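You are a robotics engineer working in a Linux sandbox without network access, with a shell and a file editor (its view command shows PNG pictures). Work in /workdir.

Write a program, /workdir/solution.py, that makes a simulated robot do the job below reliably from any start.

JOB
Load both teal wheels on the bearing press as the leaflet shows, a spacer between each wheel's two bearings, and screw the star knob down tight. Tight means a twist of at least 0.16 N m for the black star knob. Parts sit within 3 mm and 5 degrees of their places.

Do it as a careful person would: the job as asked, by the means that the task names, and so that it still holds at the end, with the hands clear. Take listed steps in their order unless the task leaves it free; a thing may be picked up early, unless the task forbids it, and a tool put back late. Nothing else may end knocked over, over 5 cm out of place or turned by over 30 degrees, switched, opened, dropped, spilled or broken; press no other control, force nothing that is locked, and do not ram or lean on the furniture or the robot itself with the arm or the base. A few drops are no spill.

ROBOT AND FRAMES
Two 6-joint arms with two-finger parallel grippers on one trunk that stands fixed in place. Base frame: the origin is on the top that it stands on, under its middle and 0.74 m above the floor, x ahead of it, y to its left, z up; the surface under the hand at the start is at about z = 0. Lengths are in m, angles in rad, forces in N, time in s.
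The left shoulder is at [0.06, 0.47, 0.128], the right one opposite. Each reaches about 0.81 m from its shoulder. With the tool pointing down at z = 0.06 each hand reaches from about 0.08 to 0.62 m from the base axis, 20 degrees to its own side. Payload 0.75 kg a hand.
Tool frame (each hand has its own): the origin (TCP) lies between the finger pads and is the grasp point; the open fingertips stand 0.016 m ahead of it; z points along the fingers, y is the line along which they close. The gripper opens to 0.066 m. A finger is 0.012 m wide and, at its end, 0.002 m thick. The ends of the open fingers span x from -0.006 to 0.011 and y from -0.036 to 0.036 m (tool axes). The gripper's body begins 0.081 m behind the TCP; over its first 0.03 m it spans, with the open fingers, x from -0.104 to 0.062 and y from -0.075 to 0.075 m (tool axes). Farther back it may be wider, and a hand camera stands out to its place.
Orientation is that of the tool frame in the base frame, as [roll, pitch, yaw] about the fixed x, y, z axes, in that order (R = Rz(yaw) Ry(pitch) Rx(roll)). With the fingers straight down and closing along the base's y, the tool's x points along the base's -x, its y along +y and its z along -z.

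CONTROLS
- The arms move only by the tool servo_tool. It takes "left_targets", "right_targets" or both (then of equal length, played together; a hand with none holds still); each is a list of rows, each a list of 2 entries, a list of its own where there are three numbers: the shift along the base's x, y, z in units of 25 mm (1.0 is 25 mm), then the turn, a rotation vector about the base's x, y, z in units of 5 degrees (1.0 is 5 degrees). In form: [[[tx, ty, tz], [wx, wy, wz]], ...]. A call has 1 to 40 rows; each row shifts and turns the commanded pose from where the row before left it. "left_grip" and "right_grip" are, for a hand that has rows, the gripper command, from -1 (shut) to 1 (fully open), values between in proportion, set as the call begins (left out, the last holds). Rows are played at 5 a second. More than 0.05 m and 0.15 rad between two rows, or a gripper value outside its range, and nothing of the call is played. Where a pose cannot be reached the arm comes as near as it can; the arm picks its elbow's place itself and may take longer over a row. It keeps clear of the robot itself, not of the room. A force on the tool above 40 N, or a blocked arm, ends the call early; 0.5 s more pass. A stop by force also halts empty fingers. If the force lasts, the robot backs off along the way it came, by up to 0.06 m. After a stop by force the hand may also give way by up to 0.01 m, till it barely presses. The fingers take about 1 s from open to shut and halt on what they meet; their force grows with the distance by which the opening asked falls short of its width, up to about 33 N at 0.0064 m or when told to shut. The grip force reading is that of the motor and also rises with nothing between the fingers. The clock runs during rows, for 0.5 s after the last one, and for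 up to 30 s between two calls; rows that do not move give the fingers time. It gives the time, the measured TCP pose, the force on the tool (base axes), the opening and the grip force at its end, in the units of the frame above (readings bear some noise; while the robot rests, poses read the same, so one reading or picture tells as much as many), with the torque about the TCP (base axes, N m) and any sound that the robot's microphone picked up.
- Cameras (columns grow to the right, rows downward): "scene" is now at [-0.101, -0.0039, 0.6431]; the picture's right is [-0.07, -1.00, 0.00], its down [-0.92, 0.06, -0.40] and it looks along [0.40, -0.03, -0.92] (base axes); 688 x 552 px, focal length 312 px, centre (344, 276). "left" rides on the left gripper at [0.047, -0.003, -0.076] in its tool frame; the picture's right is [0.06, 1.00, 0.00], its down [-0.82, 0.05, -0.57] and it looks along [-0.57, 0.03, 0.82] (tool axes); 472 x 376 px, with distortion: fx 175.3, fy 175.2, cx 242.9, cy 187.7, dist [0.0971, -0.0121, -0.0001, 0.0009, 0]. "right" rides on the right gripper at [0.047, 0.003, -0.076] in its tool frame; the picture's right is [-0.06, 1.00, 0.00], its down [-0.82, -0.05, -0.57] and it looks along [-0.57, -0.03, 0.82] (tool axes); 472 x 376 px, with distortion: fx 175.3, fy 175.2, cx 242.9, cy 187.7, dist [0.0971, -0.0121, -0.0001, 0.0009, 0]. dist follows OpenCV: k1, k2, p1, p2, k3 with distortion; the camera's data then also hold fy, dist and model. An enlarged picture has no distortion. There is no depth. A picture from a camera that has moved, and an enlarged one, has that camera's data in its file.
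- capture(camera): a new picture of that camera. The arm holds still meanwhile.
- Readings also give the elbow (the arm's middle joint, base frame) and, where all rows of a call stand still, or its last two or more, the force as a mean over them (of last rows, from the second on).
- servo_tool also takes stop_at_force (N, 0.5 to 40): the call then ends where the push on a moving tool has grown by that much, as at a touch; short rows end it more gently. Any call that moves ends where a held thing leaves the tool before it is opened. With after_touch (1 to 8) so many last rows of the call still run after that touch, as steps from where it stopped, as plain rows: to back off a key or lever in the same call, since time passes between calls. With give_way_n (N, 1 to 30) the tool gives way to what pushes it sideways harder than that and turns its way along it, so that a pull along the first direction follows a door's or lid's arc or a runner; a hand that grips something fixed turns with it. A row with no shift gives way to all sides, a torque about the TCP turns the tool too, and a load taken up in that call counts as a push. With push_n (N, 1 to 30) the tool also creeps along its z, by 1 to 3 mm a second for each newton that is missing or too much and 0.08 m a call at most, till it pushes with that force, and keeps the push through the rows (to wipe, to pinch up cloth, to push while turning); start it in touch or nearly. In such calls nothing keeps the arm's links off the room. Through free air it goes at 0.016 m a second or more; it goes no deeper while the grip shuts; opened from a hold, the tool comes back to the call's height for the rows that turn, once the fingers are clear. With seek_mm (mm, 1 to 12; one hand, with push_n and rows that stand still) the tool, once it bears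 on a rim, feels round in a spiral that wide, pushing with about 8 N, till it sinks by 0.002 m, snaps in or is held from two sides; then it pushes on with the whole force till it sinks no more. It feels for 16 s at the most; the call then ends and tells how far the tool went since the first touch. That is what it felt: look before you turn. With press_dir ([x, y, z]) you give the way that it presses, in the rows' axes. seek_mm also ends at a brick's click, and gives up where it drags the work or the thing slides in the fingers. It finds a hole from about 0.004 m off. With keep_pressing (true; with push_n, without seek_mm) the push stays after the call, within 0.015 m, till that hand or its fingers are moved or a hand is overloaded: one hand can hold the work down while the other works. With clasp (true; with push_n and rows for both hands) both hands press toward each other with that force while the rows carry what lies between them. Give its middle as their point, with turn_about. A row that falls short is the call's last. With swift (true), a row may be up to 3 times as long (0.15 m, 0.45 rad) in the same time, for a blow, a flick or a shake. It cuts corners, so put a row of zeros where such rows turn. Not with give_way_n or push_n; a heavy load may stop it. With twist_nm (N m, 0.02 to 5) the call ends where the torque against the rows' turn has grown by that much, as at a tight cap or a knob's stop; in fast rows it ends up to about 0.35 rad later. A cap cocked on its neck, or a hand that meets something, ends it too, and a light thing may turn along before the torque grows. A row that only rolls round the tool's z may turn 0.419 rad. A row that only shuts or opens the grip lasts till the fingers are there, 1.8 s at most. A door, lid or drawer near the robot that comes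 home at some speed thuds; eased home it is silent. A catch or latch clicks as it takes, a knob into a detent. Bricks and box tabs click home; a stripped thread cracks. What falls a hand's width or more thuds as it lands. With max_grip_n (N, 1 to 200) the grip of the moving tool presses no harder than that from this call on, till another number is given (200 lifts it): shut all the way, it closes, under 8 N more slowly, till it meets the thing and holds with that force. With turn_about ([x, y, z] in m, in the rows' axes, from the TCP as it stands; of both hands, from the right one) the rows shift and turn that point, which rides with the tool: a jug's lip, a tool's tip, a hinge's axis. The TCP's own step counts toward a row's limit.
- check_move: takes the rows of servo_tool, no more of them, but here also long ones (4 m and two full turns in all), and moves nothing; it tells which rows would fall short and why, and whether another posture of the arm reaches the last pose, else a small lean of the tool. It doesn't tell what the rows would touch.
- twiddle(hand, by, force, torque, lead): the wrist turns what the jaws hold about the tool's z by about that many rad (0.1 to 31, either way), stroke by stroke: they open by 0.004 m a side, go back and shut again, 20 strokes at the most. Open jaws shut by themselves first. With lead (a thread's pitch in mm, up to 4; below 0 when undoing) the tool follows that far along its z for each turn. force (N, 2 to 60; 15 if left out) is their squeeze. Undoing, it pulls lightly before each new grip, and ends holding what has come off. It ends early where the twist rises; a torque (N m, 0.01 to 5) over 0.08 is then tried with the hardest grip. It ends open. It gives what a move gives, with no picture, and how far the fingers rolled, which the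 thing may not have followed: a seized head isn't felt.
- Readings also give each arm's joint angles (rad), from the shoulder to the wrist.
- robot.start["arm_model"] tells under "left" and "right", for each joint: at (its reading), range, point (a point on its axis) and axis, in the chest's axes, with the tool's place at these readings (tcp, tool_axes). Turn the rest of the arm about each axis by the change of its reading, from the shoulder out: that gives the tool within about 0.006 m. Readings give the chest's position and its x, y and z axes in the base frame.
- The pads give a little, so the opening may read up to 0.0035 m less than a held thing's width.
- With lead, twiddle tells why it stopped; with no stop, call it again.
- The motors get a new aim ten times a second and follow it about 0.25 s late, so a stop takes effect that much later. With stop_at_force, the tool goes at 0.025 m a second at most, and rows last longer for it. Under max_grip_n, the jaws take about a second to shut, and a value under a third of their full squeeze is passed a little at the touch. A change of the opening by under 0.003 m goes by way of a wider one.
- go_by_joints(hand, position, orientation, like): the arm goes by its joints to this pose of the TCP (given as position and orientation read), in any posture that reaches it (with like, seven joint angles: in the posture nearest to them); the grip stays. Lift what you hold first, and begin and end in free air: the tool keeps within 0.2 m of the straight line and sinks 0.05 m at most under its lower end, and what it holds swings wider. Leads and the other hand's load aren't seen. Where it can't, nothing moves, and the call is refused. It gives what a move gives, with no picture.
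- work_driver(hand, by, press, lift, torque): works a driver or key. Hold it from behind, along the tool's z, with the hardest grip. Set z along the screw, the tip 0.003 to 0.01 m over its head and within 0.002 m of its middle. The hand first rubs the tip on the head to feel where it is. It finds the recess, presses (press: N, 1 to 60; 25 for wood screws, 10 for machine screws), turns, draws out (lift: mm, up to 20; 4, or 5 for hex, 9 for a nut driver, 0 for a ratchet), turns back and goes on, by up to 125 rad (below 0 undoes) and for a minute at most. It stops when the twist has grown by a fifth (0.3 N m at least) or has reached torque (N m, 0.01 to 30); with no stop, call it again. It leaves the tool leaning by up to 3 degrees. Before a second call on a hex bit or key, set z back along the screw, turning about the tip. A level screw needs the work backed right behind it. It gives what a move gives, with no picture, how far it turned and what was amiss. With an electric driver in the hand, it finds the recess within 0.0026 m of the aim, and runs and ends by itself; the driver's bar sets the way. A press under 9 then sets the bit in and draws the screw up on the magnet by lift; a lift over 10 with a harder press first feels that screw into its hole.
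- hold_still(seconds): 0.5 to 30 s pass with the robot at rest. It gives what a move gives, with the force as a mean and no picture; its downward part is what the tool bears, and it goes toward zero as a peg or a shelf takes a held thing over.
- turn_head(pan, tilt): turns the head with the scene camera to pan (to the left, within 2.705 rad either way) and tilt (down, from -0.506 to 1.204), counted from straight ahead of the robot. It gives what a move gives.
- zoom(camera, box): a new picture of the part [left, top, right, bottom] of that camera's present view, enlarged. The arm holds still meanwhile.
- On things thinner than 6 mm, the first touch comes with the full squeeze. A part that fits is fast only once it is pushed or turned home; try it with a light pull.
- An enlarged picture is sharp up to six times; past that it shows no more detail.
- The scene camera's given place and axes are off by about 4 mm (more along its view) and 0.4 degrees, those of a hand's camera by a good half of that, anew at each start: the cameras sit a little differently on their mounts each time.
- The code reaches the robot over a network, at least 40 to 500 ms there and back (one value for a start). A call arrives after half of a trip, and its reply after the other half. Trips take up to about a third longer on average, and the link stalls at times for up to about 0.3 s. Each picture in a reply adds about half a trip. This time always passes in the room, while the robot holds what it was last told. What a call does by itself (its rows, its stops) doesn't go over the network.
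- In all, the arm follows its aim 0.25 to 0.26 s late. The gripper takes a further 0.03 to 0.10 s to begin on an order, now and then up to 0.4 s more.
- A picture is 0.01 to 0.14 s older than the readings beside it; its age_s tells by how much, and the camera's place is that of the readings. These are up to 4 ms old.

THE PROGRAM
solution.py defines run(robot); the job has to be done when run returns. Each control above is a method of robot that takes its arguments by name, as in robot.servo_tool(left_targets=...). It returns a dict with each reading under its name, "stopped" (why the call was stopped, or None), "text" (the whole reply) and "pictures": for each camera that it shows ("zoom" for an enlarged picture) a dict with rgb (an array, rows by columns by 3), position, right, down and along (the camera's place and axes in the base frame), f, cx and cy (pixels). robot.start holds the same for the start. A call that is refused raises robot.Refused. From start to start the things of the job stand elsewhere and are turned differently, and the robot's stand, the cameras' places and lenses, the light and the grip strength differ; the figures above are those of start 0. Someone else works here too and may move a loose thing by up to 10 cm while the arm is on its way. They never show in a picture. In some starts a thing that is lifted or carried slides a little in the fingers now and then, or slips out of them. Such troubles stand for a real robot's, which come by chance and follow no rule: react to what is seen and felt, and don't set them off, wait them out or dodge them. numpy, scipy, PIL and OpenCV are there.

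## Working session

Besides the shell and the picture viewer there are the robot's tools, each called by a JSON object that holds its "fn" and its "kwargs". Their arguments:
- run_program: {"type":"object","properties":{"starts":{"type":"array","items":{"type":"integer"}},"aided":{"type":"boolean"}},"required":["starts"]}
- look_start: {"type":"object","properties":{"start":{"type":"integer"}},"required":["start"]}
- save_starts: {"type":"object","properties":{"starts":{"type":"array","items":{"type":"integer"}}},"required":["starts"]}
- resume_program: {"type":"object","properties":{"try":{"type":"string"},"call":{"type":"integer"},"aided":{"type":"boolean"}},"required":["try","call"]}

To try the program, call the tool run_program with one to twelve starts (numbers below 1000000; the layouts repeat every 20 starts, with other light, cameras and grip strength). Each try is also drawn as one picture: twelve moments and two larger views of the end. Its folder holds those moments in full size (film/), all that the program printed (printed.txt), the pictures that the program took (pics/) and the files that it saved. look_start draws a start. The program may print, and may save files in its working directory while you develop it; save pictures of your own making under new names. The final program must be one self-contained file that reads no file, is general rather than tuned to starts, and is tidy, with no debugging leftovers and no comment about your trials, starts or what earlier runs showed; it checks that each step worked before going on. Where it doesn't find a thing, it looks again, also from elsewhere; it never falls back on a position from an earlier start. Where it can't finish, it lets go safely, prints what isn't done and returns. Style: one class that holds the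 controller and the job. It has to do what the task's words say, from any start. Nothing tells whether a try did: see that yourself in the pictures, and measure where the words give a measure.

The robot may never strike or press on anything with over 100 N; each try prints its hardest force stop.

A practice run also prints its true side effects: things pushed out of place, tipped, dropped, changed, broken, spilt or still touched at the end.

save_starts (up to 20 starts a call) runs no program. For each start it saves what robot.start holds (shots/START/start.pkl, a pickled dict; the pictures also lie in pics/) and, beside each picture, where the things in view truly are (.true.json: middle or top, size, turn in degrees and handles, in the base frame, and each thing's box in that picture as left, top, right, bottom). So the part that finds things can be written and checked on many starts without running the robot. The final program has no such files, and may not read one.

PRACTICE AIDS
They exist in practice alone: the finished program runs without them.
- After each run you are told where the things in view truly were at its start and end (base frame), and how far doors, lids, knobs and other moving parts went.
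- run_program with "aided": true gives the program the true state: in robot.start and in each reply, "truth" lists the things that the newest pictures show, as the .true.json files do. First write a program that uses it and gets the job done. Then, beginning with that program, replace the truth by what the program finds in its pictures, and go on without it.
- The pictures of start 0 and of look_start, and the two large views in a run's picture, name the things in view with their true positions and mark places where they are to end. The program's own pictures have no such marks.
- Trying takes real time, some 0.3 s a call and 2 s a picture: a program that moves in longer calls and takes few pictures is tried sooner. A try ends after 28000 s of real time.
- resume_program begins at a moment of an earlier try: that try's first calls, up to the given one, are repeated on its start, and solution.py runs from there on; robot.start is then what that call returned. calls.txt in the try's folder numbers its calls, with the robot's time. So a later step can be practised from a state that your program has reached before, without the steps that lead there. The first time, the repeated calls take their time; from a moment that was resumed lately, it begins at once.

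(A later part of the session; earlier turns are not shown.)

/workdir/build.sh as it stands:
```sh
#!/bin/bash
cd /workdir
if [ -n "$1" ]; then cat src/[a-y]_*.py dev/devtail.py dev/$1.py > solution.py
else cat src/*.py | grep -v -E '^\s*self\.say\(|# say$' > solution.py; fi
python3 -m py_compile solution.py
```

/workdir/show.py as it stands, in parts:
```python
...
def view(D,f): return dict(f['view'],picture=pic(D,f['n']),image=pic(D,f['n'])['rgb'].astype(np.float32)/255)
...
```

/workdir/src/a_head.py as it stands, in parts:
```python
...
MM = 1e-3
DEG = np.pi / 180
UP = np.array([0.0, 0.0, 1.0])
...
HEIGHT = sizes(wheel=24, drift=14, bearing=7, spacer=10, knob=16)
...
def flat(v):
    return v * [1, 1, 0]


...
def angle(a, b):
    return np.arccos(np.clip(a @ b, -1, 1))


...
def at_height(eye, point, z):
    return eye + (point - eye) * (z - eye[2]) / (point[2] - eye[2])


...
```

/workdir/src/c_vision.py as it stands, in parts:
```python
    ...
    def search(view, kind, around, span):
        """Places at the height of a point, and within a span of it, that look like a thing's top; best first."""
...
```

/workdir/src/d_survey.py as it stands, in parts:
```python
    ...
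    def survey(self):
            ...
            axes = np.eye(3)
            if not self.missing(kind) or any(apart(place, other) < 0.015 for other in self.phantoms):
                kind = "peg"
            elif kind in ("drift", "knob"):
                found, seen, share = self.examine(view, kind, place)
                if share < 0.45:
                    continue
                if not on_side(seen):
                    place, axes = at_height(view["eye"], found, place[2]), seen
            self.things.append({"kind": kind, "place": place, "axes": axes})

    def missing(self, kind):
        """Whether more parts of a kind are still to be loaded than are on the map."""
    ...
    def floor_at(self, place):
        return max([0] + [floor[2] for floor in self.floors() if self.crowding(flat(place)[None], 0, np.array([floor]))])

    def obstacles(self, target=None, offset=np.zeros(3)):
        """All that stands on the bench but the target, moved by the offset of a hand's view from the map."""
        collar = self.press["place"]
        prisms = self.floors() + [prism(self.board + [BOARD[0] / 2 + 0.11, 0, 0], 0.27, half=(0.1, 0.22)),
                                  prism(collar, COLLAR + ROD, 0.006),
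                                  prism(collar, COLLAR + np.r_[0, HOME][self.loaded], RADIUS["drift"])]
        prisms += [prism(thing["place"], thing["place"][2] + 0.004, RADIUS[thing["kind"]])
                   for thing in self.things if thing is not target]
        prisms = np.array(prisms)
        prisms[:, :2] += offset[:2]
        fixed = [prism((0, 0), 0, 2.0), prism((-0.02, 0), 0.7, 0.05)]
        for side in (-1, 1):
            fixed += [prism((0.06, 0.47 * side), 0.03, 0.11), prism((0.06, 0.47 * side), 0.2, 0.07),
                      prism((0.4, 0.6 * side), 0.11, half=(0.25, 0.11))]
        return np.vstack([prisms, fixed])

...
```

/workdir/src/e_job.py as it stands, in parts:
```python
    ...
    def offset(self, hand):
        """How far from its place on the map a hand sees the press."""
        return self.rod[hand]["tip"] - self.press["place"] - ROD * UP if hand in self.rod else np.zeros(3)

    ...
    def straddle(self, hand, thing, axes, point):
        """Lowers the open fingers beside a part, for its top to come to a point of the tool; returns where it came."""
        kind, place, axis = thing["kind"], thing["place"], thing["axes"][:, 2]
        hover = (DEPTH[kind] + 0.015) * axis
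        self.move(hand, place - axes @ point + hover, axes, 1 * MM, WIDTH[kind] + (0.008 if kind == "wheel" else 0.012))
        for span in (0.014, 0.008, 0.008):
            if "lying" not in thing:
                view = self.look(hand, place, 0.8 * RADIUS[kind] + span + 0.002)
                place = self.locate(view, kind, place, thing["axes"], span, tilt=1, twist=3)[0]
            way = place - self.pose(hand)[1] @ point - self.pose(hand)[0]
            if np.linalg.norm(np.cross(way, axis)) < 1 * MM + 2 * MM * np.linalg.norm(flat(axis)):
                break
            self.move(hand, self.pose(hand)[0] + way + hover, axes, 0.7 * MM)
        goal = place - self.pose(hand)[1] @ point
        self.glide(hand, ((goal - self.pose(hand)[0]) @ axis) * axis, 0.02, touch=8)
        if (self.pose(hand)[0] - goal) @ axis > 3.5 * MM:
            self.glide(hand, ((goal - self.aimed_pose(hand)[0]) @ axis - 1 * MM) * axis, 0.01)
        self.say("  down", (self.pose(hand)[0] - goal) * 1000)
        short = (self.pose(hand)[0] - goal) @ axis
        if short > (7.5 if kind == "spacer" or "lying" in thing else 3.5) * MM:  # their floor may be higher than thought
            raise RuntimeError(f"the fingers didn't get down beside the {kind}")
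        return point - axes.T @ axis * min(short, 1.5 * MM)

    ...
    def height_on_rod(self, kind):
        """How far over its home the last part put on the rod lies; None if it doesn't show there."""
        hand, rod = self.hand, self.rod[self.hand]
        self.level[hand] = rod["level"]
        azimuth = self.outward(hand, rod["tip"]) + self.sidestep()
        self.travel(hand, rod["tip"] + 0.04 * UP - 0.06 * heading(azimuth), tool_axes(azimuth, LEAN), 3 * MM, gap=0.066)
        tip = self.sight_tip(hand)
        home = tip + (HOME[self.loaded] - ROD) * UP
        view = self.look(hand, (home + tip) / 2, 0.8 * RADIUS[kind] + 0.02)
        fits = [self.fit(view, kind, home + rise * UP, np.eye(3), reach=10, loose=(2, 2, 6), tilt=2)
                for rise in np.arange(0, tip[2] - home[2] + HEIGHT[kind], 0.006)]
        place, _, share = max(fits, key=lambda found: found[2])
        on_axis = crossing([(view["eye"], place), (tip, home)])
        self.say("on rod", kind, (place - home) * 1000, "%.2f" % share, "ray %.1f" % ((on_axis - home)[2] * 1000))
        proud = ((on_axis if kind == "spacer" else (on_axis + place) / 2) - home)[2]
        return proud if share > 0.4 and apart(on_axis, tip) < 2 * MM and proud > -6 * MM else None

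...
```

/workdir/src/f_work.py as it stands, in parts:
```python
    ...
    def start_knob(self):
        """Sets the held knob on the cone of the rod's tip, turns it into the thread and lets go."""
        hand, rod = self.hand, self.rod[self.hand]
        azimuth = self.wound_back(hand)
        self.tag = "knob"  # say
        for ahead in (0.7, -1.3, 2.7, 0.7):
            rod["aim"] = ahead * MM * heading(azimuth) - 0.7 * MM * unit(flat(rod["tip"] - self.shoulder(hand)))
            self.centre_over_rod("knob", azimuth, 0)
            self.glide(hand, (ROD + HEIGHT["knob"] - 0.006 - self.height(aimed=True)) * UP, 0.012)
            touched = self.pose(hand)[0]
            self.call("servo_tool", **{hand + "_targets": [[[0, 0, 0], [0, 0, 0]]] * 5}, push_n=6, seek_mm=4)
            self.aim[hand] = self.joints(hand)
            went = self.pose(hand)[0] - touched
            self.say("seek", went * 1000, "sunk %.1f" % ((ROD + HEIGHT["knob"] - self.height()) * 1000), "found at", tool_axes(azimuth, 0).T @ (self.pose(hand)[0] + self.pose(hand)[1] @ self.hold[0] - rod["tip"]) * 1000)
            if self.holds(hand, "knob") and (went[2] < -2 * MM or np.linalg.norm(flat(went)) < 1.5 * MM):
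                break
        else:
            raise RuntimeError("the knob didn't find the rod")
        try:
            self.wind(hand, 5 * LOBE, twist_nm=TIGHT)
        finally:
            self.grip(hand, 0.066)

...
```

```bash
cd /workdir && for s in 204 209 211 208; do echo == $s; grep -v '^ *$' runs/038_start$s/printed.txt | grep -B9 -A5 TROUBLE | cut -c1-170; done
```

```text
== 204
[406 784s] entered 9.9 aim [-0.26  0.65]
[407 786s] release at 6.5 0
[412 794s]   tip [ 1.6 -1.1] 0.76
[413 794s] on rod drift [ 0.01  0.03 -1.65] 0.71 ray -1.7
[413 794s] --- knob right [ 293.75 -342.19   32.  ] tilt [24.42 -5.86]
[418 806s]   examine knob [ 303.92 -355.35   31.14] tilt [18.72  0.89] 0.71
[425 823s]   examine knob [ 305.46 -352.85   29.38] tilt [18.54 -4.24] 0.76
[430 833s]   examine knob [ 305.21 -353.72   30.15] tilt [19.73 -0.5 ] 0.73
Step 11: the looks at the knob don't agree.
[431 833s] TROUBLE the looks at the knob don't agree
[442 850s] survey [243.  -15.   42.5] kn[ 293 -342]
[442 850s] --- knob right [ 293.8  -342.25   32.  ] tilt [24.22 -5.69]
[446 865s]   examine knob [ 304.1  -355.04   30.93] tilt [18.98  0.7 ] 0.71
[447 865s]   az 321 False
[454 881s]   down [ 0.89 -0.1  -0.91]
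== 209
[29 62s]   tip [1.3 0.9] 0.48
[29 62s]   tip [-15.5  -8. ] 0.12
[29 62s] right rod [278.28  -0.95 127.45] [ 0.8  -0.97  0.  ]
[29 62s] --- bearing left [237.6 187.2  29. ] tilt [0. 0.]
[34 79s]   examine bearing [224.5  176.57  31.74] tilt [1.32 0.32] 1.00
[35 79s]   az -29 False
[38 85s]   down [0.26 0.91 0.17]
  [40] STOP servo_tool stopped in row 8 (left hand): the held thing left the tool; the comman
Step 1: the bearing didn't come up.
[40 89s] TROUBLE the bearing didn't come up
[49 94s] survey [269.31   2.37  42.5 ] wh[360 210] wh[ 372 -210] dr[403  86] dr[ 181 -245] be[ 247 -193] be[ 245 -133] be[238 127] be[223 210] sp[ 248 -253] sp[235 247] k
[52 110s]   tip [-3.4 -0.5] 0.75
[53 110s] on rod bearing [0.76 2.59 0.55] 0.08 ray 0.2
[53 110s] --- bearing left [223.2 210.   29. ] tilt [0. 0.]
[57 119s]   examine bearing [217.46 203.41  22.92] tilt [ 0.02 -0.25] 1.00
--
[99 193s] held [0.04 0.14 0.78] [-0.24  0.22] 11.6
[103 200s]   tip [1.1 1. ] 0.75
[105 203s]   tip [0.1 0.4] 0.35 off part [  0.98  -1.26 -16.8 ]
[107 206s]   tip [-0.3 -0.3] 0.37 off part [  0.89  -1.04 -16.05]
[108 209s] entered 10.7 aim [-0.27  0.64]
[109 212s] release at 5.1 0
[114 220s]   tip [-0.2 -0.5] 0.75
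[115 220s] on rod spacer [-2.86  1.67  6.9 ] 0.62 ray -6.2
Step 2: the spacer isn't on the rod.
[115 220s] TROUBLE the spacer isn't on the rod
[123 226s] survey [269.2    2.41  42.5 ] wh[360 210] wh[ 372 -210] dr[403  86] dr[ 181 -245] be[ 247 -193] be[ 245 -133] be[238 127] sp[ 248 -253] kn[ 326 -322]
[126 240s]   tip [-2.6 -1.2] 0.75
[127 240s] on rod spacer [-2.56  0.65  6.08] 0.65 ray -4.3
[127 240s] --- wheel left [360. 210.  52.] tilt [0. 0.]
[131 248s]   examine wheel [361.46 198.72  53.51] tilt [-2.4  -0.25] 0.98
== 211
[336 576s]   tip [-0.2  0.1] 0.77
[337 576s] on rod spacer [-1.89 -1.35  5.39] 0.64 ray -1.4
[337 576s] --- wheel right [ 372. -202.   52.] tilt [0. 0.]
[341 582s]   examine wheel [ 366.49 -198.12   49.98] tilt [ 1.6  -0.99] 0.99
[346 590s]   examine wheel [ 368.97 -200.66   52.01] tilt [-0.8   0.36] 1.00
[347 590s]   az 0 False
[352 598s]   down [-0.77  0.57  0.63]
  [354] STOP servo_tool stopped in row 8 (right hand): the held thing left the tool; the comma
Step 8: the wheel didn't come up.
[354 602s] TROUBLE the wheel didn't come up
[363 606s] survey [291.    8.   42.5] wh[ 372 -204] be[ 248 -121] kn[ 320 -333]
[366 618s]   tip [-0.3  1.1] 0.76
[367 618s] on rod wheel [-1.13 -2.45 -0.76] 0.12 ray -8.6
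[367 618s] --- wheel right [ 372. -204.   52.] tilt [0. 0.]
[373 630s]   examine wheel [ 366.05 -200.51   51.14] tilt [ 0.82 -0.38] 0.99
== 208
```

```bash
cd /workdir && python3 - <<'E'
import glob,re
for d in sorted(glob.glob('runs/03*')+glob.glob('runs/02[0-9]*')):
    try: L=open(d+'/printed.txt').read().split('\n')
    except: continue
    prev=None;hand=None
    for l in L:
        m=re.search(r'--- (\w+) (\w+)',l)
        if m: hand=m.group(2)
        m=re.search(r'\[(\d+) .*on rod (\w+) \[(.*)\] ([\d.]+) ray (\S+)',l)
        if m:
            v=[float(x) for x in m.group(3).split()]
            if m.group(2)=='bearing': prev=(hand,v[2],float(m.group(5)))
            if m.group(2)=='spacer': print(d[5:],m.group(1),hand,'size',v[2],'share',m.group(4),'ray',m.group(5),'| bearing',prev)
E
```

```text
025_start0 85 right size 7.78 share 0.70 ray -2.3 | bearing ('right', 1.13, -1.8)
025_start0 261 left size 3.1 share 0.62 ray -1.0 | bearing ('right', 0.56, -1.7)
025_start103 82 right size 8.4 share 0.68 ray -3.2 | bearing ('right', 2.14, -3.4)
025_start103 266 left size 4.6 share 0.62 ray -2.1 | bearing ('right', 2.1, -2.9)
025_start104 97 right size 6.48 share 0.65 ray -3.4 | bearing ('right', 1.38, -2.6)
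025_start104 330 left size 3.52 share 0.64 ray -0.8 | bearing ('left', -0.79, -0.4)
025_start106 87 left size 5.71 share 0.62 ray -1.8 | bearing ('right', -0.1, -0.5)
025_start106 277 right size 3.98 share 0.66 ray -1.1 | bearing ('right', -0.39, -1.2)
030_start122 85 left size 5.81 share 0.65 ray -0.8 | bearing ('left', 0.47, -0.6)
030_start124 90 right size 7.31 share 0.70 ray -2.1 | bearing ('right', 1.28, -1.8)
030_start138 94 right size 5.12 share 0.66 ray -0.9 | bearing ('right', 0.19, -0.4)
031_start142 100 left size 2.92 share 0.61 ray -2.5 | bearing ('left', 0.96, -0.4)
031_start142 310 right size 4.22 share 0.68 ray -0.9 | bearing ('left', 0.36, -0.6)
031_start144 83 right size 6.45 share 0.68 ray -3.1 | bearing ('right', 0.42, -2.6)
031_start144 269 left size 2.87 share 0.64 ray -1.1 | bearing ('right', 0.14, -3.0)
031_start154 118 right size 6.51 share 0.70 ray 1.8 | bearing ('left', 0.98, -2.5)
031_start154 362 left size 3.63 share 0.62 ray -1.1 | bearing ('left', 0.55, -1.6)
031_start157 103 left size 6.26 share 0.65 ray -0.6 | bearing ('left', 0.3, -1.2)
031_start157 371 right size 8.38 share 0.65 ray -2.5 | bearing ('right', 1.95, -2.4)
033_start1 99 right size 7.39 share 0.68 ray -3.3 | bearing ('right', 2.12, -3.6)
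033_start1 515 left size 6.48 share 0.66 ray 0.6 | bearing ('left', 3.75, -0.7)
033_start14 178 right size -7.85 share 0.29 ray -6.1 | bearing ('left', 0.44, -1.7)
033_start14 291 right size 1.85 share 0.70 ray 0.8 | bearing ('left', 0.44, -1.7)
033_start17 101 left size 71.36 share 0.17 ray 73.8 | bearing ('left', 0.48, -0.2)
033_start17 134 left size 3.35 share 0.61 ray -1.8 | bearing ('left', 0.48, -0.2)
033_start2 100 left size 5.47 share 0.65 ray -1.4 | bearing ('left', -0.09, -0.7)
034_start2 212 right size 5.4 share 0.66 ray -1.3 | bearing ('right', -0.15, -0.8)
035_start162 168 left size 7.15 share 0.65 ray 0.2 | bearing ('left', 1.11, 0.6)
035_start162 329 right size 5.12 share 0.68 ray -0.8 | bearing ('right', 0.74, -1.1)
035_start165 84 right size 7.05 share 0.69 ray -1.5 | bearing ('right', 1.31, -2.9)
035_start165 242 left size 6.16 share 0.64 ray -2.0 | bearing ('right', 0.98, -1.5)
035_start170 112 left size 5.73 share 0.62 ray -2.9 | bearing ('left', 2.3, -2.0)
035_start170 316 right size 7.48 share 0.69 ray -2.6 | bearing ('left', 2.08, -1.8)
035_start179 102 left size 4.48 share 0.62 ray -2.4 | bearing ('left', 1.33, -1.5)
035_start179 278 right size 5.51 share 0.68 ray -0.4 | bearing ('left', 0.75, -2.0)
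036_start183 147 left size 4.66 share 0.61 ray -3.1 | bearing ('left', 1.51, -2.7)
036_start183 433 left size 3.81 share 0.62 ray -2.5 | bearing ('right', 2.01, -2.1)
036_start186 136 left size 4.96 share 0.61 ray -2.4 | bearing ('left', 0.9, -1.7)
036_start186 389 left size 4.12 share 0.57 ray -1.7 | bearing ('right', -0.49, -1.8)
036_start190 147 left size 4.55 share 0.59 ray -2.5 | bearing ('left', 1.74, -1.7)
036_start190 675 left size 5.68 share 0.65 ray -1.8 | bearing ('left', 0.43, -2.2)
036_start199 202 left size 5.3 share 0.60 ray -0.5 | bearing ('left', 1.28, -2.0)
036_start199 536 left size 5.41 share 0.68 ray -1.9 | bearing ('left', 0.79, -1.4)
037_start0 87 right size -18.66 share 0.55 ray -9.4 | bearing ('right', 1.0, -1.2)
037_start0 140 right size 8.06 share 0.71 ray -0.7 | bearing ('right', 1.0, -1.2)
037_start0 328 left size -4.2 share 0.20 ray -2.2 | bearing ('right', 0.48, -2.1)
037_start0 431 left size 3.76 share 0.64 ray -1.2 | bearing ('right', 0.48, -2.1)
037_start7 115 right size 7.44 share 0.64 ray 0.2 | bearing ('right', 0.87, -1.3)
037_start7 361 left size 8.45 share 0.21 ray 4.5 | bearing ('right', 0.43, -1.5)
037_start7 475 left size 6.07 share 0.64 ray -3.0 | bearing ('right', 0.43, -1.5)
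038_start201 103 right size 7.74 share 0.70 ray -3.1 | bearing ('right', 1.51, -3.1)
038_start201 354 left size 5.07 share 0.62 ray 0.9 | bearing ('right', 1.05, -2.2)
038_start204 92 left size 3.85 share 0.65 ray 0.4 | bearing ('right', 0.51, -1.7)
038_start204 286 right size 5.94 share 0.69 ray -1.4 | bearing ('right', 0.07, -1.3)
038_start208 95 right size 6.47 share 0.66 ray -0.5 | bearing ('left', 4.15, -3.5)
038_start208 270 left size 5.67 share 0.57 ray -2.4 | bearing ('left', 3.76, -3.4)
038_start209 115 left size 6.9 share 0.62 ray -6.2 | bearing ('left', 0.58, -3.9)
038_start209 127 left size 6.08 share 0.65 ray -4.3 | bearing ('left', 0.58, -3.9)
038_start209 302 right size 5.37 share 0.66 ray -1.7 | bearing ('right', 0.17, -1.1)
038_start211 94 left size 4.04 share 0.64 ray -0.1 | bearing ('left', -0.68, 0.7)
038_start211 337 right size 5.39 share 0.64 ray -1.4 | bearing ('left', -1.17, -0.3)
```

```bash
cd /workdir && cp -r src src_038 && python3 - <<'E'
import re
def sub(f,a,b):
    s=open(f).read(); assert s.count(a)==1,(f,a,s.count(a)); open(f,'w').write(s.replace(a,b))
sub('src/d_survey.py','''                    place, axes = at_height(view["eye"], found, place[2]), seen
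''','''                    place, axes = at_height(view["eye"], found, place[2]), seen
                    if kind == "drift" and angle(axes[:, 2], UP) < 16 * DEG:
                        place = at_height(view["eye"], place, self.floor_at(place) + HEIGHT[kind])
''')
sub('src/d_survey.py','''        prisms[:, :2] += offset[:2]
''','''        prisms[:, :3] += np.r_[offset[:2], np.clip(offset[2], 0, 0.012)]
''')
sub('src/e_job.py','''@ axis - 1 * MM) * axis, 0.01)''','''@ axis - 1 * MM) * axis, 0.01, touch=20)''')
sub('src/e_job.py','''        proud = ((on_axis if kind == "spacer" else (on_axis + place) / 2) - home)[2]
''','''        proud = ((on_axis + place) / 2 - home)[2] - (kind == "spacer") * 2 * MM  # a spacer looks nearer than it is
''')
sub('src/f_work.py','np.linalg.norm(flat(went)) < 1.5 * MM','np.linalg.norm(flat(went)) < 3 * MM')
E
./build.sh x8 && cat dev/x8.py
```

```text
def experiment(g):
    g.work(); g.say('END',g.loaded)
```

{"fn": "run_program", "kwargs": {"starts": [212,213,214,215,216]}}

```text
start 212: the program ran to its end; ended at 2163 s after 1218 calls; force stops 0; side effects: none; picture: runs/039_start212/film.png
truly, at the start (base frame, m): bearing press middle [0.243, 0.004, 0.071], turned -90.0 degrees; blue sealed bearing middle [0.199, 0.134, 0.026], turned -90.0 degrees; bearing spacer middle [0.199, 0.254, 0.027], turned -90.0 degrees; teal stunt wheel middle [0.324, 0.213, 0.042], turned -90.0 degrees; blue sealed bearing middle [0.199, 0.194, 0.026], turned -90.0 degrees; red press drift middle [0.127, 0.183, 0.007], turned 83.0 degrees; blue sealed bearing middle [0.197, -0.126, 0.026], turned -90.0 degrees; bearing spacer middle [0.197, -0.246, 0.027], turned -90.0 degrees; teal stunt wheel middle [0.322,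 -0.207, 0.042], turned -90.0 degrees; blue sealed bearing middle [0.197, -0.186, 0.026], turned -90.0 degrees; red press drift middle [0.15, -0.142, 0.019], turned 168.0 degrees; black star knob middle [0.271, -0.316, 0.026], turned -90.0 degrees; wheel press kit board middle [0.303, 0.003, 0.018], turned -90.0 degrees; wheel press leaflet middle [0.585, -0.054, 0.133], turned -89.0 degrees
truly, at the end (base frame, m): bearing press middle [0.248, -0.001, 0.071], turned -95.0 degrees; blue sealed bearing middle [0.248, -0.001, 0.083], turned -97.0 degrees; bearing spacer middle [0.248, -0.001, 0.054], turned -101.0 degrees; teal stunt wheel middle [0.247, -0.001, 0.054], turned 156.0 degrees; blue sealed bearing middle [0.248, -0.001, 0.045], turned -108.0 degrees; red press drift middle [0.248, -0.001, 0.111], turned 25.0 degrees; blue sealed bearing middle [0.248, -0.001, 0.1], turned -99.0 degrees; teal stunt wheel middle [0.247, -0.001, 0.092], turned -54.0 degrees; blue sealed bearing middle [0.248, -0.001, 0.062], turned -94.0 degrees; black star knob middle [0.248, -0.001, 0.127], turned -30.0 degrees; lube dropper middle [0.326, 0.51, 0.039], turned 90.0 degrees; teal stunt peg middle [0.416, 0.51, 0.025], turned 90.0 degrees; teal stunt peg middle [0.476, 0.52, 0.025], turned 90.0 degrees; paste pot middle [0.226, 0.515, 0.021], turned -100.0 degrees; threadlock dropper middle [0.326, -0.56, 0.039], turned 90.0 degrees; purple stunt peg middle [0.416, -0.56, 0.025], turned 90.0 degrees
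re to be seen
Not done: knob still to be put on, and the knob to be tightened.
[1218 2163s] END 10

start 213: the program ran to its end; ended at 2297 s after 1261 calls; force stops 0; side effects: none; picture: runs/039_start213/film.png
truly, at the start (base frame, m): bearing press middle [0.251, -0.02, 0.071], turned -90.0 degrees; blue sealed bearing middle [0.206, 0.11, 0.026], turned -90.0 degrees; bearing spacer middle [0.206, 0.23, 0.027], turned -90.0 degrees; teal stunt wheel middle [0.331, 0.19, 0.042], turned -90.0 degrees; blue sealed bearing middle [0.206, 0.17, 0.026], turned -90.0 degrees; red press drift middle [0.371, 0.102, 0.019], turned 171.0 degrees; blue sealed bearing middle [0.206, -0.15, 0.026], turned -90.0 degrees; bearing spacer middle [0.206, -0.27, 0.027], turned -90.0 degrees; teal stunt wheel middle [0.331, -0.23, 0.042], turned -90.0 degrees; blue sealed bearing middle [0.206, -0.21, 0.026], turned -90.0 degrees; red press drift middle [0.128, -0.148, 0.007], turned 29.0 degrees; black star knob middle [0.281, -0.34, 0.026], turned -90.0 degrees; wheel press kit board middle [0.311, -0.02, 0.018], turned -90.0 degrees; wheel press leaflet middle [0.586, 0.007, 0.133], turned -90.0 degrees
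truly, at the end (base frame, m): bearing press middle [0.252, -0.019, 0.071], turned -90.0 degrees; blue sealed bearing middle [0.206, 0.11, 0.026], turned -90.0 degrees; bearing spacer middle [0.251, -0.019, 0.064], turned -113.0 degrees; teal stunt wheel middle [0.331, 0.19, 0.042], turned -90.0 degrees; blue sealed bearing middle [0.251, -0.019, 0.072], turned -106.0 degrees; red press drift middle [0.371, 0.102, 0.019], turned 171.0 degrees; blue sealed bearing middle [0.344, -0.211, 0.023], turned 130.0 degrees; teal stunt wheel middle [0.252, -0.02, 0.054], turned -55.0 degrees; red press drift middle [0.251, -0.019, 0.083], turned 21.0 degrees; black star knob middle [0.281, -0.34, 0.026], turned -90.0 degrees; lube dropper middle [0.326, 0.51, 0.039], turned 90.0 degrees; teal stunt peg middle [0.416, 0.51, 0.025], turned 90.0 degrees; threadlock dropper middle [0.326, -0.56, 0.039], turned 90.0 degrees; paste pot middle [0.226, 0.515, 0.021], turned -100.0 degrees; purple stunt peg middle [0.416, -0.56, 0.025], turned 90.0 degrees; grease pot middle [0.226, -0.555, 0.023], turned -100.0 degrees
, wheel, bearing, drift, knob still to be put on, and the knob to be tightened.
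[1261 2296s] END 5

start 214: the program ran to its end; ended at 1220 s after 604 calls; force stops 0; side effects: none; picture: runs/039_start214/film.png
truly, at the start (base frame, m): bearing press middle [0.237, 0.004, 0.071], turned -90.0 degrees; blue sealed bearing middle [0.191, 0.134, 0.026], turned -90.0 degrees; bearing spacer middle [0.191, 0.254, 0.027], turned -90.0 degrees; teal stunt wheel middle [0.316, 0.214, 0.042], turned -90.0 degrees; blue sealed bearing middle [0.191, 0.194, 0.026], turned -90.0 degrees; red press drift middle [0.275, 0.116, 0.019], turned -28.0 degrees; blue sealed bearing middle [0.192, -0.126, 0.026], turned -90.0 degrees; bearing spacer middle [0.192, -0.246, 0.027], turned -90.0 degrees; teal stunt wheel middle [0.317, -0.206, 0.042], turned -90.0 degrees; blue sealed bearing middle [0.192, -0.186, 0.026], turned -90.0 degrees; red press drift middle [0.129, -0.241, 0.015], turned -39.0 degrees; black star knob middle [0.284, -0.326, 0.022], turned -71.0 degrees; wheel press kit board middle [0.297, 0.004, 0.018], turned -90.0 degrees; wheel press leaflet middle [0.584, 0.025, 0.133], turned -88.0 degrees; threadlock dropper middle [0.326, -0.51, 0.039], turned 90.0 degrees; grease pot middle [0.226, -0.505, 0.023], turned -100.0 degrees
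truly, at the end (base frame, m): bearing press middle [0.236, 0.004, 0.071], turned -90.0 degrees; teal stunt wheel middle [0.237, 0.004, 0.054], turned -133.0 degrees; red press drift middle [0.236, 0.003, 0.111], turned 7.0 degrees; teal stunt wheel middle [0.236, 0.004, 0.092], turned -49.0 degrees; red press drift middle [0.236, 0.004, 0.073], turned -171.0 degrees; black star knob middle [0.236, 0.004, 0.127], turned 48.0 degrees; threadlock dropper middle [0.326, -0.51, 0.039], turned 90.0 degrees; lube dropper middle [0.326, 0.56, 0.039], turned 90.0 degrees; grease pot middle [0.226, -0.505, 0.023], turned -100.0 degrees; purple stunt peg middle [0.416, -0.51, 0.025], turned 90.0 degrees; teal stunt peg middle [0.416, 0.56, 0.025], turned 90.0 degrees; paste pot middle [0.226, 0.565, 0.021], turned -100.0 degrees; purple stunt peg middle [0.476, -0.505, 0.025], turned 90.0 degrees; teal stunt peg middle [0.476, 0.57, 0.025], turned 90.0 degrees; cable carton middle [0.616, 0.43, 0.02], turned -88.0 degrees; brake carton middle [0.606, -0.47, 0.02], turned -84.0 degrees
4s]   end/face 0.3162207 0.145063
Both wheels are loaded and the knob is tight.
[604 1220s] END 11

start 215: the program ran to its end; ended at 961 s after 494 calls; force stops 0; side effects: none; picture: runs/039_start215/film.png
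truly, at the start (base frame, m): bearing press middle [0.239, 0.015, 0.071], turned -91.0 degrees; blue sealed bearing middle [0.196, 0.146, 0.026], turned -91.0 degrees; bearing spacer middle [0.197, 0.266, 0.027], turned -91.0 degrees; teal stunt wheel middle [0.322, 0.224, 0.042], turned -91.0 degrees; blue sealed bearing middle [0.197, 0.206, 0.026], turned -91.0 degrees; red press drift middle [0.266, 0.324, 0.019], turned -57.0 degrees; blue sealed bearing middle [0.192, -0.114, 0.026], turned -91.0 degrees; teal stunt wheel middle [0.316, -0.196, 0.042], turned -91.0 degrees; blue sealed bearing middle [0.192, -0.174, 0.026], turned -91.0 degrees; red press drift middle [0.332, -0.106, 0.019], turned 84.0 degrees; black star knob middle [0.265, -0.305, 0.026], turned -91.0 degrees; wheel press kit board middle [0.299, 0.014, 0.018], turned -91.0 degrees; wheel press leaflet middle [0.588, -0.007, 0.133], turned -90.0 degrees
truly, at the end (base frame, m): bearing press middle [0.241, 0.014, 0.071], turned -96.0 degrees; blue sealed bearing middle [0.241, 0.014, 0.083], turned -97.0 degrees; bearing spacer middle [0.241, 0.014, 0.092], turned -122.0 degrees; teal stunt wheel middle [0.241, 0.014, 0.054], turned -134.0 degrees; blue sealed bearing middle [0.241, 0.014, 0.045], turned -102.0 degrees; red press drift middle [0.241, 0.014, 0.073], turned -124.0 degrees; blue sealed bearing middle [0.241, 0.014, 0.1], turned -96.0 degrees; teal stunt wheel middle [0.24, 0.014, 0.092], turned -52.0 degrees; blue sealed bearing middle [0.241, 0.014, 0.062], turned -96.0 degrees; red press drift middle [0.241, 0.014, 0.111], turned 48.0 degrees; black star knob middle [0.241, 0.014, 0.127], turned -19.0 degrees; lube dropper middle [0.326, 0.51, 0.039], turned 90.0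 degrees; teal stunt peg middle [0.416, 0.51, 0.025], turned 90.0 degrees; paste pot middle [0.226, 0.515, 0.021], turned -100.0 degrees; threadlock dropper middle [0.326, -0.56, 0.039], turned 90.0 degrees; teal stunt peg middle [0.476, 0.52, 0.025], turned 90.0 degrees
s]   end/face 0.6354601 0.19722025
Both wheels are loaded and the knob is tight.
[494 961s] END 11

start 216: the program ran to its end; ended at 1289 s after 689 calls; force stops 0; side effects: none; picture: runs/039_start216/film.png
truly, at the start (base frame, m): bearing press middle [0.251, 0.03, 0.071], turned -90.0 degrees; blue sealed bearing middle [0.206, 0.16, 0.026], turned -90.0 degrees; bearing spacer middle [0.206, 0.28, 0.027], turned -90.0 degrees; teal stunt wheel middle [0.331, 0.24, 0.042], turned -90.0 degrees; blue sealed bearing middle [0.206, 0.22, 0.026], turned -90.0 degrees; red press drift middle [0.424, 0.104, 0.019], turned 40.0 degrees; blue sealed bearing middle [0.206, -0.1, 0.026], turned -90.0 degrees; bearing spacer middle [0.206, -0.22, 0.027], turned -90.0 degrees; teal stunt wheel middle [0.331, -0.18, 0.042], turned -90.0 degrees; blue sealed bearing middle [0.206, -0.16, 0.026], turned -90.0 degrees; red press drift middle [0.117, -0.072, 0.007], turned -180.0 degrees; black star knob middle [0.281, -0.29, 0.026], turned -90.0 degrees; wheel press kit board middle [0.311, 0.03, 0.018], turned -90.0 degrees; wheel press leaflet middle [0.583, 0.025, 0.133], turned -91.0 degrees
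truly, at the end (base frame, m): bearing press middle [0.266, 0.023, 0.071], turned -99.0 degrees; bearing spacer middle [0.266, 0.023, 0.054], turned -140.0 degrees; teal stunt wheel middle [0.266, 0.023, 0.054], turned -137.0 degrees; red press drift middle [0.266, 0.023, 0.111], turned 9.0 degrees; teal stunt wheel middle [0.266, 0.022, 0.092], turned -55.0 degrees; red press drift middle [0.266, 0.023, 0.073], turned 67.0 degrees; black star knob middle [0.266, 0.023, 0.127], turned 38.0 degrees; wheel press kit board middle [0.311, 0.031, 0.018], turned -90.0 degrees; lube dropper middle [0.326, 0.56, 0.039], turned 90.0 degrees; teal stunt peg middle [0.416, 0.56, 0.025], turned 90.0 degrees; paste pot middle [0.226, 0.565, 0.021], turned -100.0 degrees; teal stunt peg middle [0.476, 0.57, 0.025], turned 90.0 degrees; wheel press leaflet middle [0.583, 0.025, 0.133], turned -91.0 degrees; cable carton middle [0.616, 0.43, 0.02], turned -88.0 degrees; sticker carton middle [0.606, 0.55, 0.02], turned -97.0 degrees
he arm's reach
Not done: knob still to be put on, and the knob to be tightened.
[689 1289s] END 10
```

```bash
cd /workdir && grep -v '^ *$' runs/039_start213/printed.txt | grep -v '   tip \[' | cut -c1-200 | head -150
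```

```text
[13 22s] survey [247.  -21.   42.5] wh[ 328 -232] wh[330 190] dr[371 100] dr[ 125 -149] be[205 169] be[ 203 -211] be[205 109] be[ 204 -151] sp[205 229] sp[ 202 -271] kn[ 279 -343]
[22 48s] left rod [246.77 -22.58 132.86] [ 0.6   0.31 -0.  ]
[30 66s] right rod [244.95 -15.76 131.33] [-0.76  0.86 -0.  ]
[30 66s] --- bearing right [ 203.4 -211.8   29. ] tilt [0. 0.]
[34 76s]   examine bearing [ 193.84 -203.51   30.37] tilt [0.87 0.64] 1.00
[35 76s]   az 32 False
[43 93s]   down [ 0.59  0.89 -0.81]
[46 97s] held [-1.01  0.02 -1.06] [-0.04 -0.2 ] 21.0
[56 117s] entered -1.1 aim [-0.26 -0.65]
[71 144s] entered 4.1 aim [-0.21 -0.52]
Step 1: the bearing doesn't show where it should be.
[72 144s] TROUBLE the bearing doesn't show where it should be
[81 150s] survey [247.  -21.   42.5] wh[ 328 -232] wh[330 190] dr[371 100] dr[ 125 -149] be[205 169] be[ 204 -151] be[205 109] sp[205 229] sp[ 203 -271] kn[ 279 -343]
Step 1: the bearing doesn't show where it should be.
[89 178s] TROUBLE the bearing doesn't show where it should be
[98 184s] survey [247.  -21.   42.5] wh[ 328 -232] wh[330 190] dr[371 100] dr[ 125 -149] be[205 169] be[ 204 -151] be[205 109] sp[ 203 -271] sp[205 229] kn[ 279 -343]
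[100 184s] SET DOWN [ 110. -270.    7.] lean 27
  [103] STOP servo_tool stopped in row 14 (right hand): the force on the tool changed by as mu
[105 210s] --- bearing right [ 110. -270.    7.] tilt [0. 0.]
[109 216s]   examine bearing [ 106.68 -266.1     5.16] tilt [1.92 0.6 ] 1.00
[110 216s]   az 362 False
[118 232s]   down [0.12 1.19 0.81]
[121 237s] held [-1.43 -0.06  0.53] [ 0.24 -0.08] 20.7
[131 258s] entered -0.6 aim [-0.21 -0.52]
[139 270s] entered 1.8 aim [-0.17 -0.41]
[148 286s] entered 0.6 aim [-0.26 -0.33]
[157 301s] entered 1.9 aim [-0.2  -0.27]
Step 1: the bearing didn't go on the rod.
[158 301s] TROUBLE the bearing didn't go on the rod
[167 307s] survey [247.  -21.   42.5] wh[ 328 -232] wh[330 190] dr[371 100] dr[ 125 -149] be[205 169] be[ 204 -151] be[205 109] sp[ 203 -271] sp[206 230] kn[ 279 -343]
[174 332s] entered -2.0 aim [-0.16 -0.21]
[185 352s] entered 5.1 aim [-0.13 -0.17]
[186 356s] release at 10.1 0
[192 365s] on rod bearing [-1.06 -0.95  2.02] 0.80 ray -3.6
[192 365s] --- spacer right [ 203. -271.   32.] tilt [0. 0.]
[196 375s]   examine spacer [ 197.97 -260.59   33.6 ] tilt [-0.24  4.93] 0.79
[196 375s]   spacer on peg True size says 21.3
[197 375s]   az 371 False
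[206 392s]   down [-0.76 -0.22  0.13]
[209 397s] held [-0.44  0.02 -0.07] [-0.19 -0.19] 11.5
[221 422s] entered -2.9 aim [-0.13 -0.17]
[233 442s] entered 3.9 aim [-0.1  -0.14]
[243 460s] entered -3.9 aim [-0.48 -0.35]
[263 497s] entered -0.6 aim [-0.39 -0.28]
Step 2: the spacer doesn't show where it should be.
[264 497s] TROUBLE the spacer doesn't show where it should be
[273 503s] survey [247.  -21.   42.5] wh[ 328 -232] wh[330 190] dr[371 100] dr[ 125 -149] be[205 169] be[ 204 -151] be[205 109] sp[206 230] kn[ 279 -343]
Step 2: the spacer doesn't show where it should be.
[279 523s] TROUBLE the spacer doesn't show where it should be
[288 530s] survey [247.  -21.   42.5] wh[ 328 -232] wh[330 190] dr[371 100] dr[ 125 -149] be[205 169] be[ 204 -151] be[205 109] sp[206 230] kn[ 279 -343]
[290 530s] SET DOWN [ 260. -300.   22.] lean 27
  [293] STOP servo_tool stopped in row 10 (right hand): the force on the tool changed by as mu
[295 553s] --- spacer right [ 260. -300.   22.] tilt [ 0. -0.]
[299 559s]   examine spacer [ 254.79 -295.93   25.09] tilt [-1.2   5.56] 0.81
[299 559s]   spacer on peg False size says 12.8
[300 559s]   az 12 False
[308 573s]   down [0.01 0.31 1.68]
[311 578s] held [-2.34 -0.05  0.53] [-0.03 -0.05] 11.8
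[321 598s] entered -1.4 aim [-0.39 -0.28]
[333 617s] entered -1.3 aim [-0.31 -0.22]
[344 636s] entered -1.2 aim [-0.25 -0.18]
[366 677s] entered -1.3 aim [-0.2  -0.14]
Step 2: the spacer didn't go on the rod.
[367 677s] TROUBLE the spacer didn't go on the rod
[376 684s] survey [247.  -21.   42.5] wh[ 328 -232] wh[330 190] dr[371 100] dr[ 125 -149] be[205 169] be[ 204 -151] be[205 109] sp[205 230] kn[ 279 -343]
[389 721s] entered -2.0 aim [-0.16 -0.11]
[397 734s] entered 3.7 aim [-0.13 -0.09]
[405 747s] entered -1.4 aim [-0.78 -0.55]
[413 760s] entered 4.4 aim [-0.63 -0.44]
Step 2: the spacer didn't go on the rod.
[414 760s] TROUBLE the spacer didn't go on the rod
[423 766s] survey [247.  -21.   42.5] wh[ 328 -232] wh[330 190] dr[371 100] dr[ 125 -149] be[205 170] be[ 204 -151] be[205 109] sp[205 230] kn[ 279 -343]
[433 797s] entered 4.1 aim [-0.94 -0.71]
[447 823s] entered 7.0 aim [-1.03 -0.85]
[448 826s] release at 5.7 0
[454 835s] on rod spacer [-0.6  -2.27  9.55] 0.66 ray 1.3
  [460] STOP servo_tool stopped in row 5 (right hand): the held thing left the tool; the comma
Step 2: the hand was stopped as it rose.
[460 855s] TROUBLE the hand was stopped as it rose
[469 861s] survey [247.  -21.   42.5] wh[ 328 -232] wh[330 190] dr[371 100] dr[ 122 -147] be[205 170] be[ 204 -151] be[205 109] sp[205 230] kn[ 279 -343]
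[471 861s] SET DOWN [ 235. -270.   22.] lean 27
  [474] STOP servo_tool stopped in row 14 (right hand): the force on the tool changed by as mu
[476 888s] --- spacer right [ 235. -270.   22.] tilt [-0. -0.]
[480 895s]   examine spacer [ 235.39 -270.08   22.14] tilt [ 0.01 -0.  ] 0.00
Step 2: the spacer isn't where it was.
[480 895s] TROUBLE the spacer isn't where it was
[489 901s] survey [247.  -21.   42.5] wh[ 328 -232] wh[330 190] dr[371 101] dr[ 125 -149] be[205 170] be[205 109] be[ 204 -151] sp[205 230] kn[ 279 -343]
[493 915s]   examine spacer [ 314.3  -233.04   19.55] tilt [43.09 37.76] 0.13
[494 915s]   examine spacer [ 312.62 -229.94   17.35] tilt [44.66 35.89] 0.10
[495 915s]   examine spacer [ 295.92 -191.79   15.41] tilt [ 21.28 -48.74] 0.12
[496 915s]   examine spacer [ 299.81 -229.13   18.29] tilt [ 27.86 -50.06] 0.13
[497 915s]   examine spacer [ 294.53 -207.98   11.83] tilt [  2.37 -57.1 ] 0.20
[498 915s]   examine spacer [ 278.94 -214.46   50.07] tilt [ -5.51 -57.  ] 0.37
[502 923s]   examine spacer [262.97  15.75  38.45] tilt [-0.46  1.19] 0.44
[503 923s]   examine spacer [248.78 -11.36  74.69] tilt [-1.34  0.73] 0.68
[504 923s]   examine spacer [251.81  -3.84  49.15] tilt [55.69  6.37] 0.33
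[505 923s]   examine spacer [250.95  -5.04  17.9 ] tilt [ 25.53 -49.31] 0.38
[506 923s]   examine spacer [255.54 -13.82  53.51] tilt [ 17.85 -54.25] 0.45
[507 923s]   examine spacer [256.21  -8.96  -1.22] tilt [ 38.63 -36.71] 0.50
[511 931s]   examine spacer [ 330.47 -228.6    21.01] tilt [ 31.13 -46.6 ] 0.40
[512 931s]   examine spacer [ 329.66 -201.48   34.98] tilt [26.74 44.78] 0.27
[513 931s]   examine spacer [ 334.58 -221.17   35.98] tilt [  5.38 -56.07] 0.33
[514 931s]   examine spacer [ 302.18 -221.49   31.74] tilt [48.69 17.9 ] 0.48
[515 931s]   examine spacer [ 348.28 -218.33   18.22] tilt [ 12.52 -51.75] 0.37
[516 931s]   examine spacer [ 304.67 -230.54   28.86] tilt [42.88 29.17] 0.30
[520 939s]   examine spacer [ 162.28 -361.24   13.18] tilt [ 29.45 -46.44] 0.42
[524 943s]   examine spacer [ 347.09 -202.5   -14.31] tilt [33.43 46.21] 0.47
[531 952s]   examine spacer [ 214.3  -202.07    9.45] tilt [ 12.65 -55.48] 0.67
[532 952s]   examine spacer [ 170.25 -216.58   -7.25] tilt [37.15 37.56] 0.38
[536 957s]   examine spacer [ 352.64 -229.88   10.38] tilt [40.75 39.95] 0.45
[537 957s]   examine spacer [ 344.3  -209.48   -8.12] tilt [51.35 23.75] 0.47
[538 957s]   examine spacer [ 330.09 -226.56  -23.77] tilt [56.43 -3.45] 0.57
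[539 957s]   examine spacer [ 345.42 -216.12   21.59] tilt [ 27.24 -43.24] 0.38
[540 957s]   examine spacer [ 344.32 -213.34   24.92] tilt [ 37.49 -40.41] 0.48
[541 957s]   examine spacer [ 346.54 -201.54   15.86] tilt [ 38.98 -39.4 ] 0.47
[547 971s]   examine spacer [ 159.66 -441.02   15.68] tilt [  1.63 -55.04] 0.53
[553 982s]   examine spacer [ 353.43 -220.45   -6.36] tilt [ 26.79 -49.24] 0.38
[554 982s]   examine spacer [ 340.22 -219.75   -0.35] tilt [56.97  4.79] 0.45
[555 982s]   examine spacer [ 368.12 -206.07   19.86] tilt [ 31.55 -44.49] 0.35
[556 982s]   examine spacer [ 384.97 -216.9    21.76] tilt [54.05 17.53] 0.33
[557 982s]   examine spacer [ 382.52 -211.62   16.09] tilt [51.14 24.49] 0.33
[558 982s]   examine spacer [ 353.5  -184.43   24.58] tilt [18.37 52.7 ] 0.33
[562 990s]   examine spacer [ 343.41 -469.84    3.96] tilt [56.4  -0.21] 0.48
[563 990s]   examine spacer [ 343.5  -464.32   57.72] tilt [ -0.28 -55.56] 0.45
[564 990s]   examine spacer [ 332.   -472.54   -6.67] tilt [57.26  0.71] 0.52
[568 996s]   examine spacer [261.18   1.46   7.76] tilt [ 48.1  -29.93] 0.58
[569 996s]   examine spacer [254.77  -7.32   7.29] tilt [49.86 16.81] 0.48
[570 996s]   examine spacer [252.24  -5.83  34.36] tilt [46.82 32.11] 0.52
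[571 996s]   examine spacer [265.89  -2.9   19.82] tilt [47.14 32.5 ] 0.57
[572 996s]   examine spacer [257.19 -10.84   8.45] tilt [56.95 -5.68] 0.57
[573 996s]   examine spacer [251.61 -11.74  72.15] tilt [-0.76  0.84] 0.68
[590 1042s]   examine spacer [323.86 200.73  13.6 ] tilt [ 35.51 -44.94] 0.58
[597 1050s]   examine spacer [346.1  180.56 -19.45] tilt [45.32 35.04] 0.50
[598 1050s]   examine spacer [354.41 221.32 -14.28] tilt [ 38.38 -42.54] 0.68
[599 1050s]   examine spacer [341.7  196.23 -13.79] tilt [54.75  2.5 ] 0.57
[600 1050s]   examine spacer [336.16 210.88 -21.77] tilt [45.28 34.18] 0.50
[601 1050s]   examine spacer [327.65 188.31 -50.48] tilt [52.17 23.68] 0.52
[602 1050s]   examine spacer [339.2  189.35  -2.72] tilt [42.06 38.7 ] 0.48
[606 1057s]   examine spacer [197.09 229.51  30.96] tilt [0.66 2.09] 0.78
[606 1057s]   spacer on peg True size says 17.1
[606 1057s] FOUND {'kind': 'spacer', 'place': array([0.2 , 0.23, 0.04]), 'axes': array([[1., 0., 0.],
       [0., 1., 0.],
       [0., 0., 1.]])}
[606 1057s] --- spacer left [205.5 230.   32. ] tilt [0. 0.]
[610 1064s]   examine spacer [196.06 226.16  33.83] tilt [-0.21  2.03] 0.76
[610 1064s]   spacer on peg True size says 20.0
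[611 1064s]   az -30 False
[618 1078s]   down [-0.87  0.12  0.62]
[621 1083s] held [ 0.16 -0.05  0.77] [-0.24 -0.08] 11.6
[628 1097s] entered 12.9 aim [-0.25  0.65]
```

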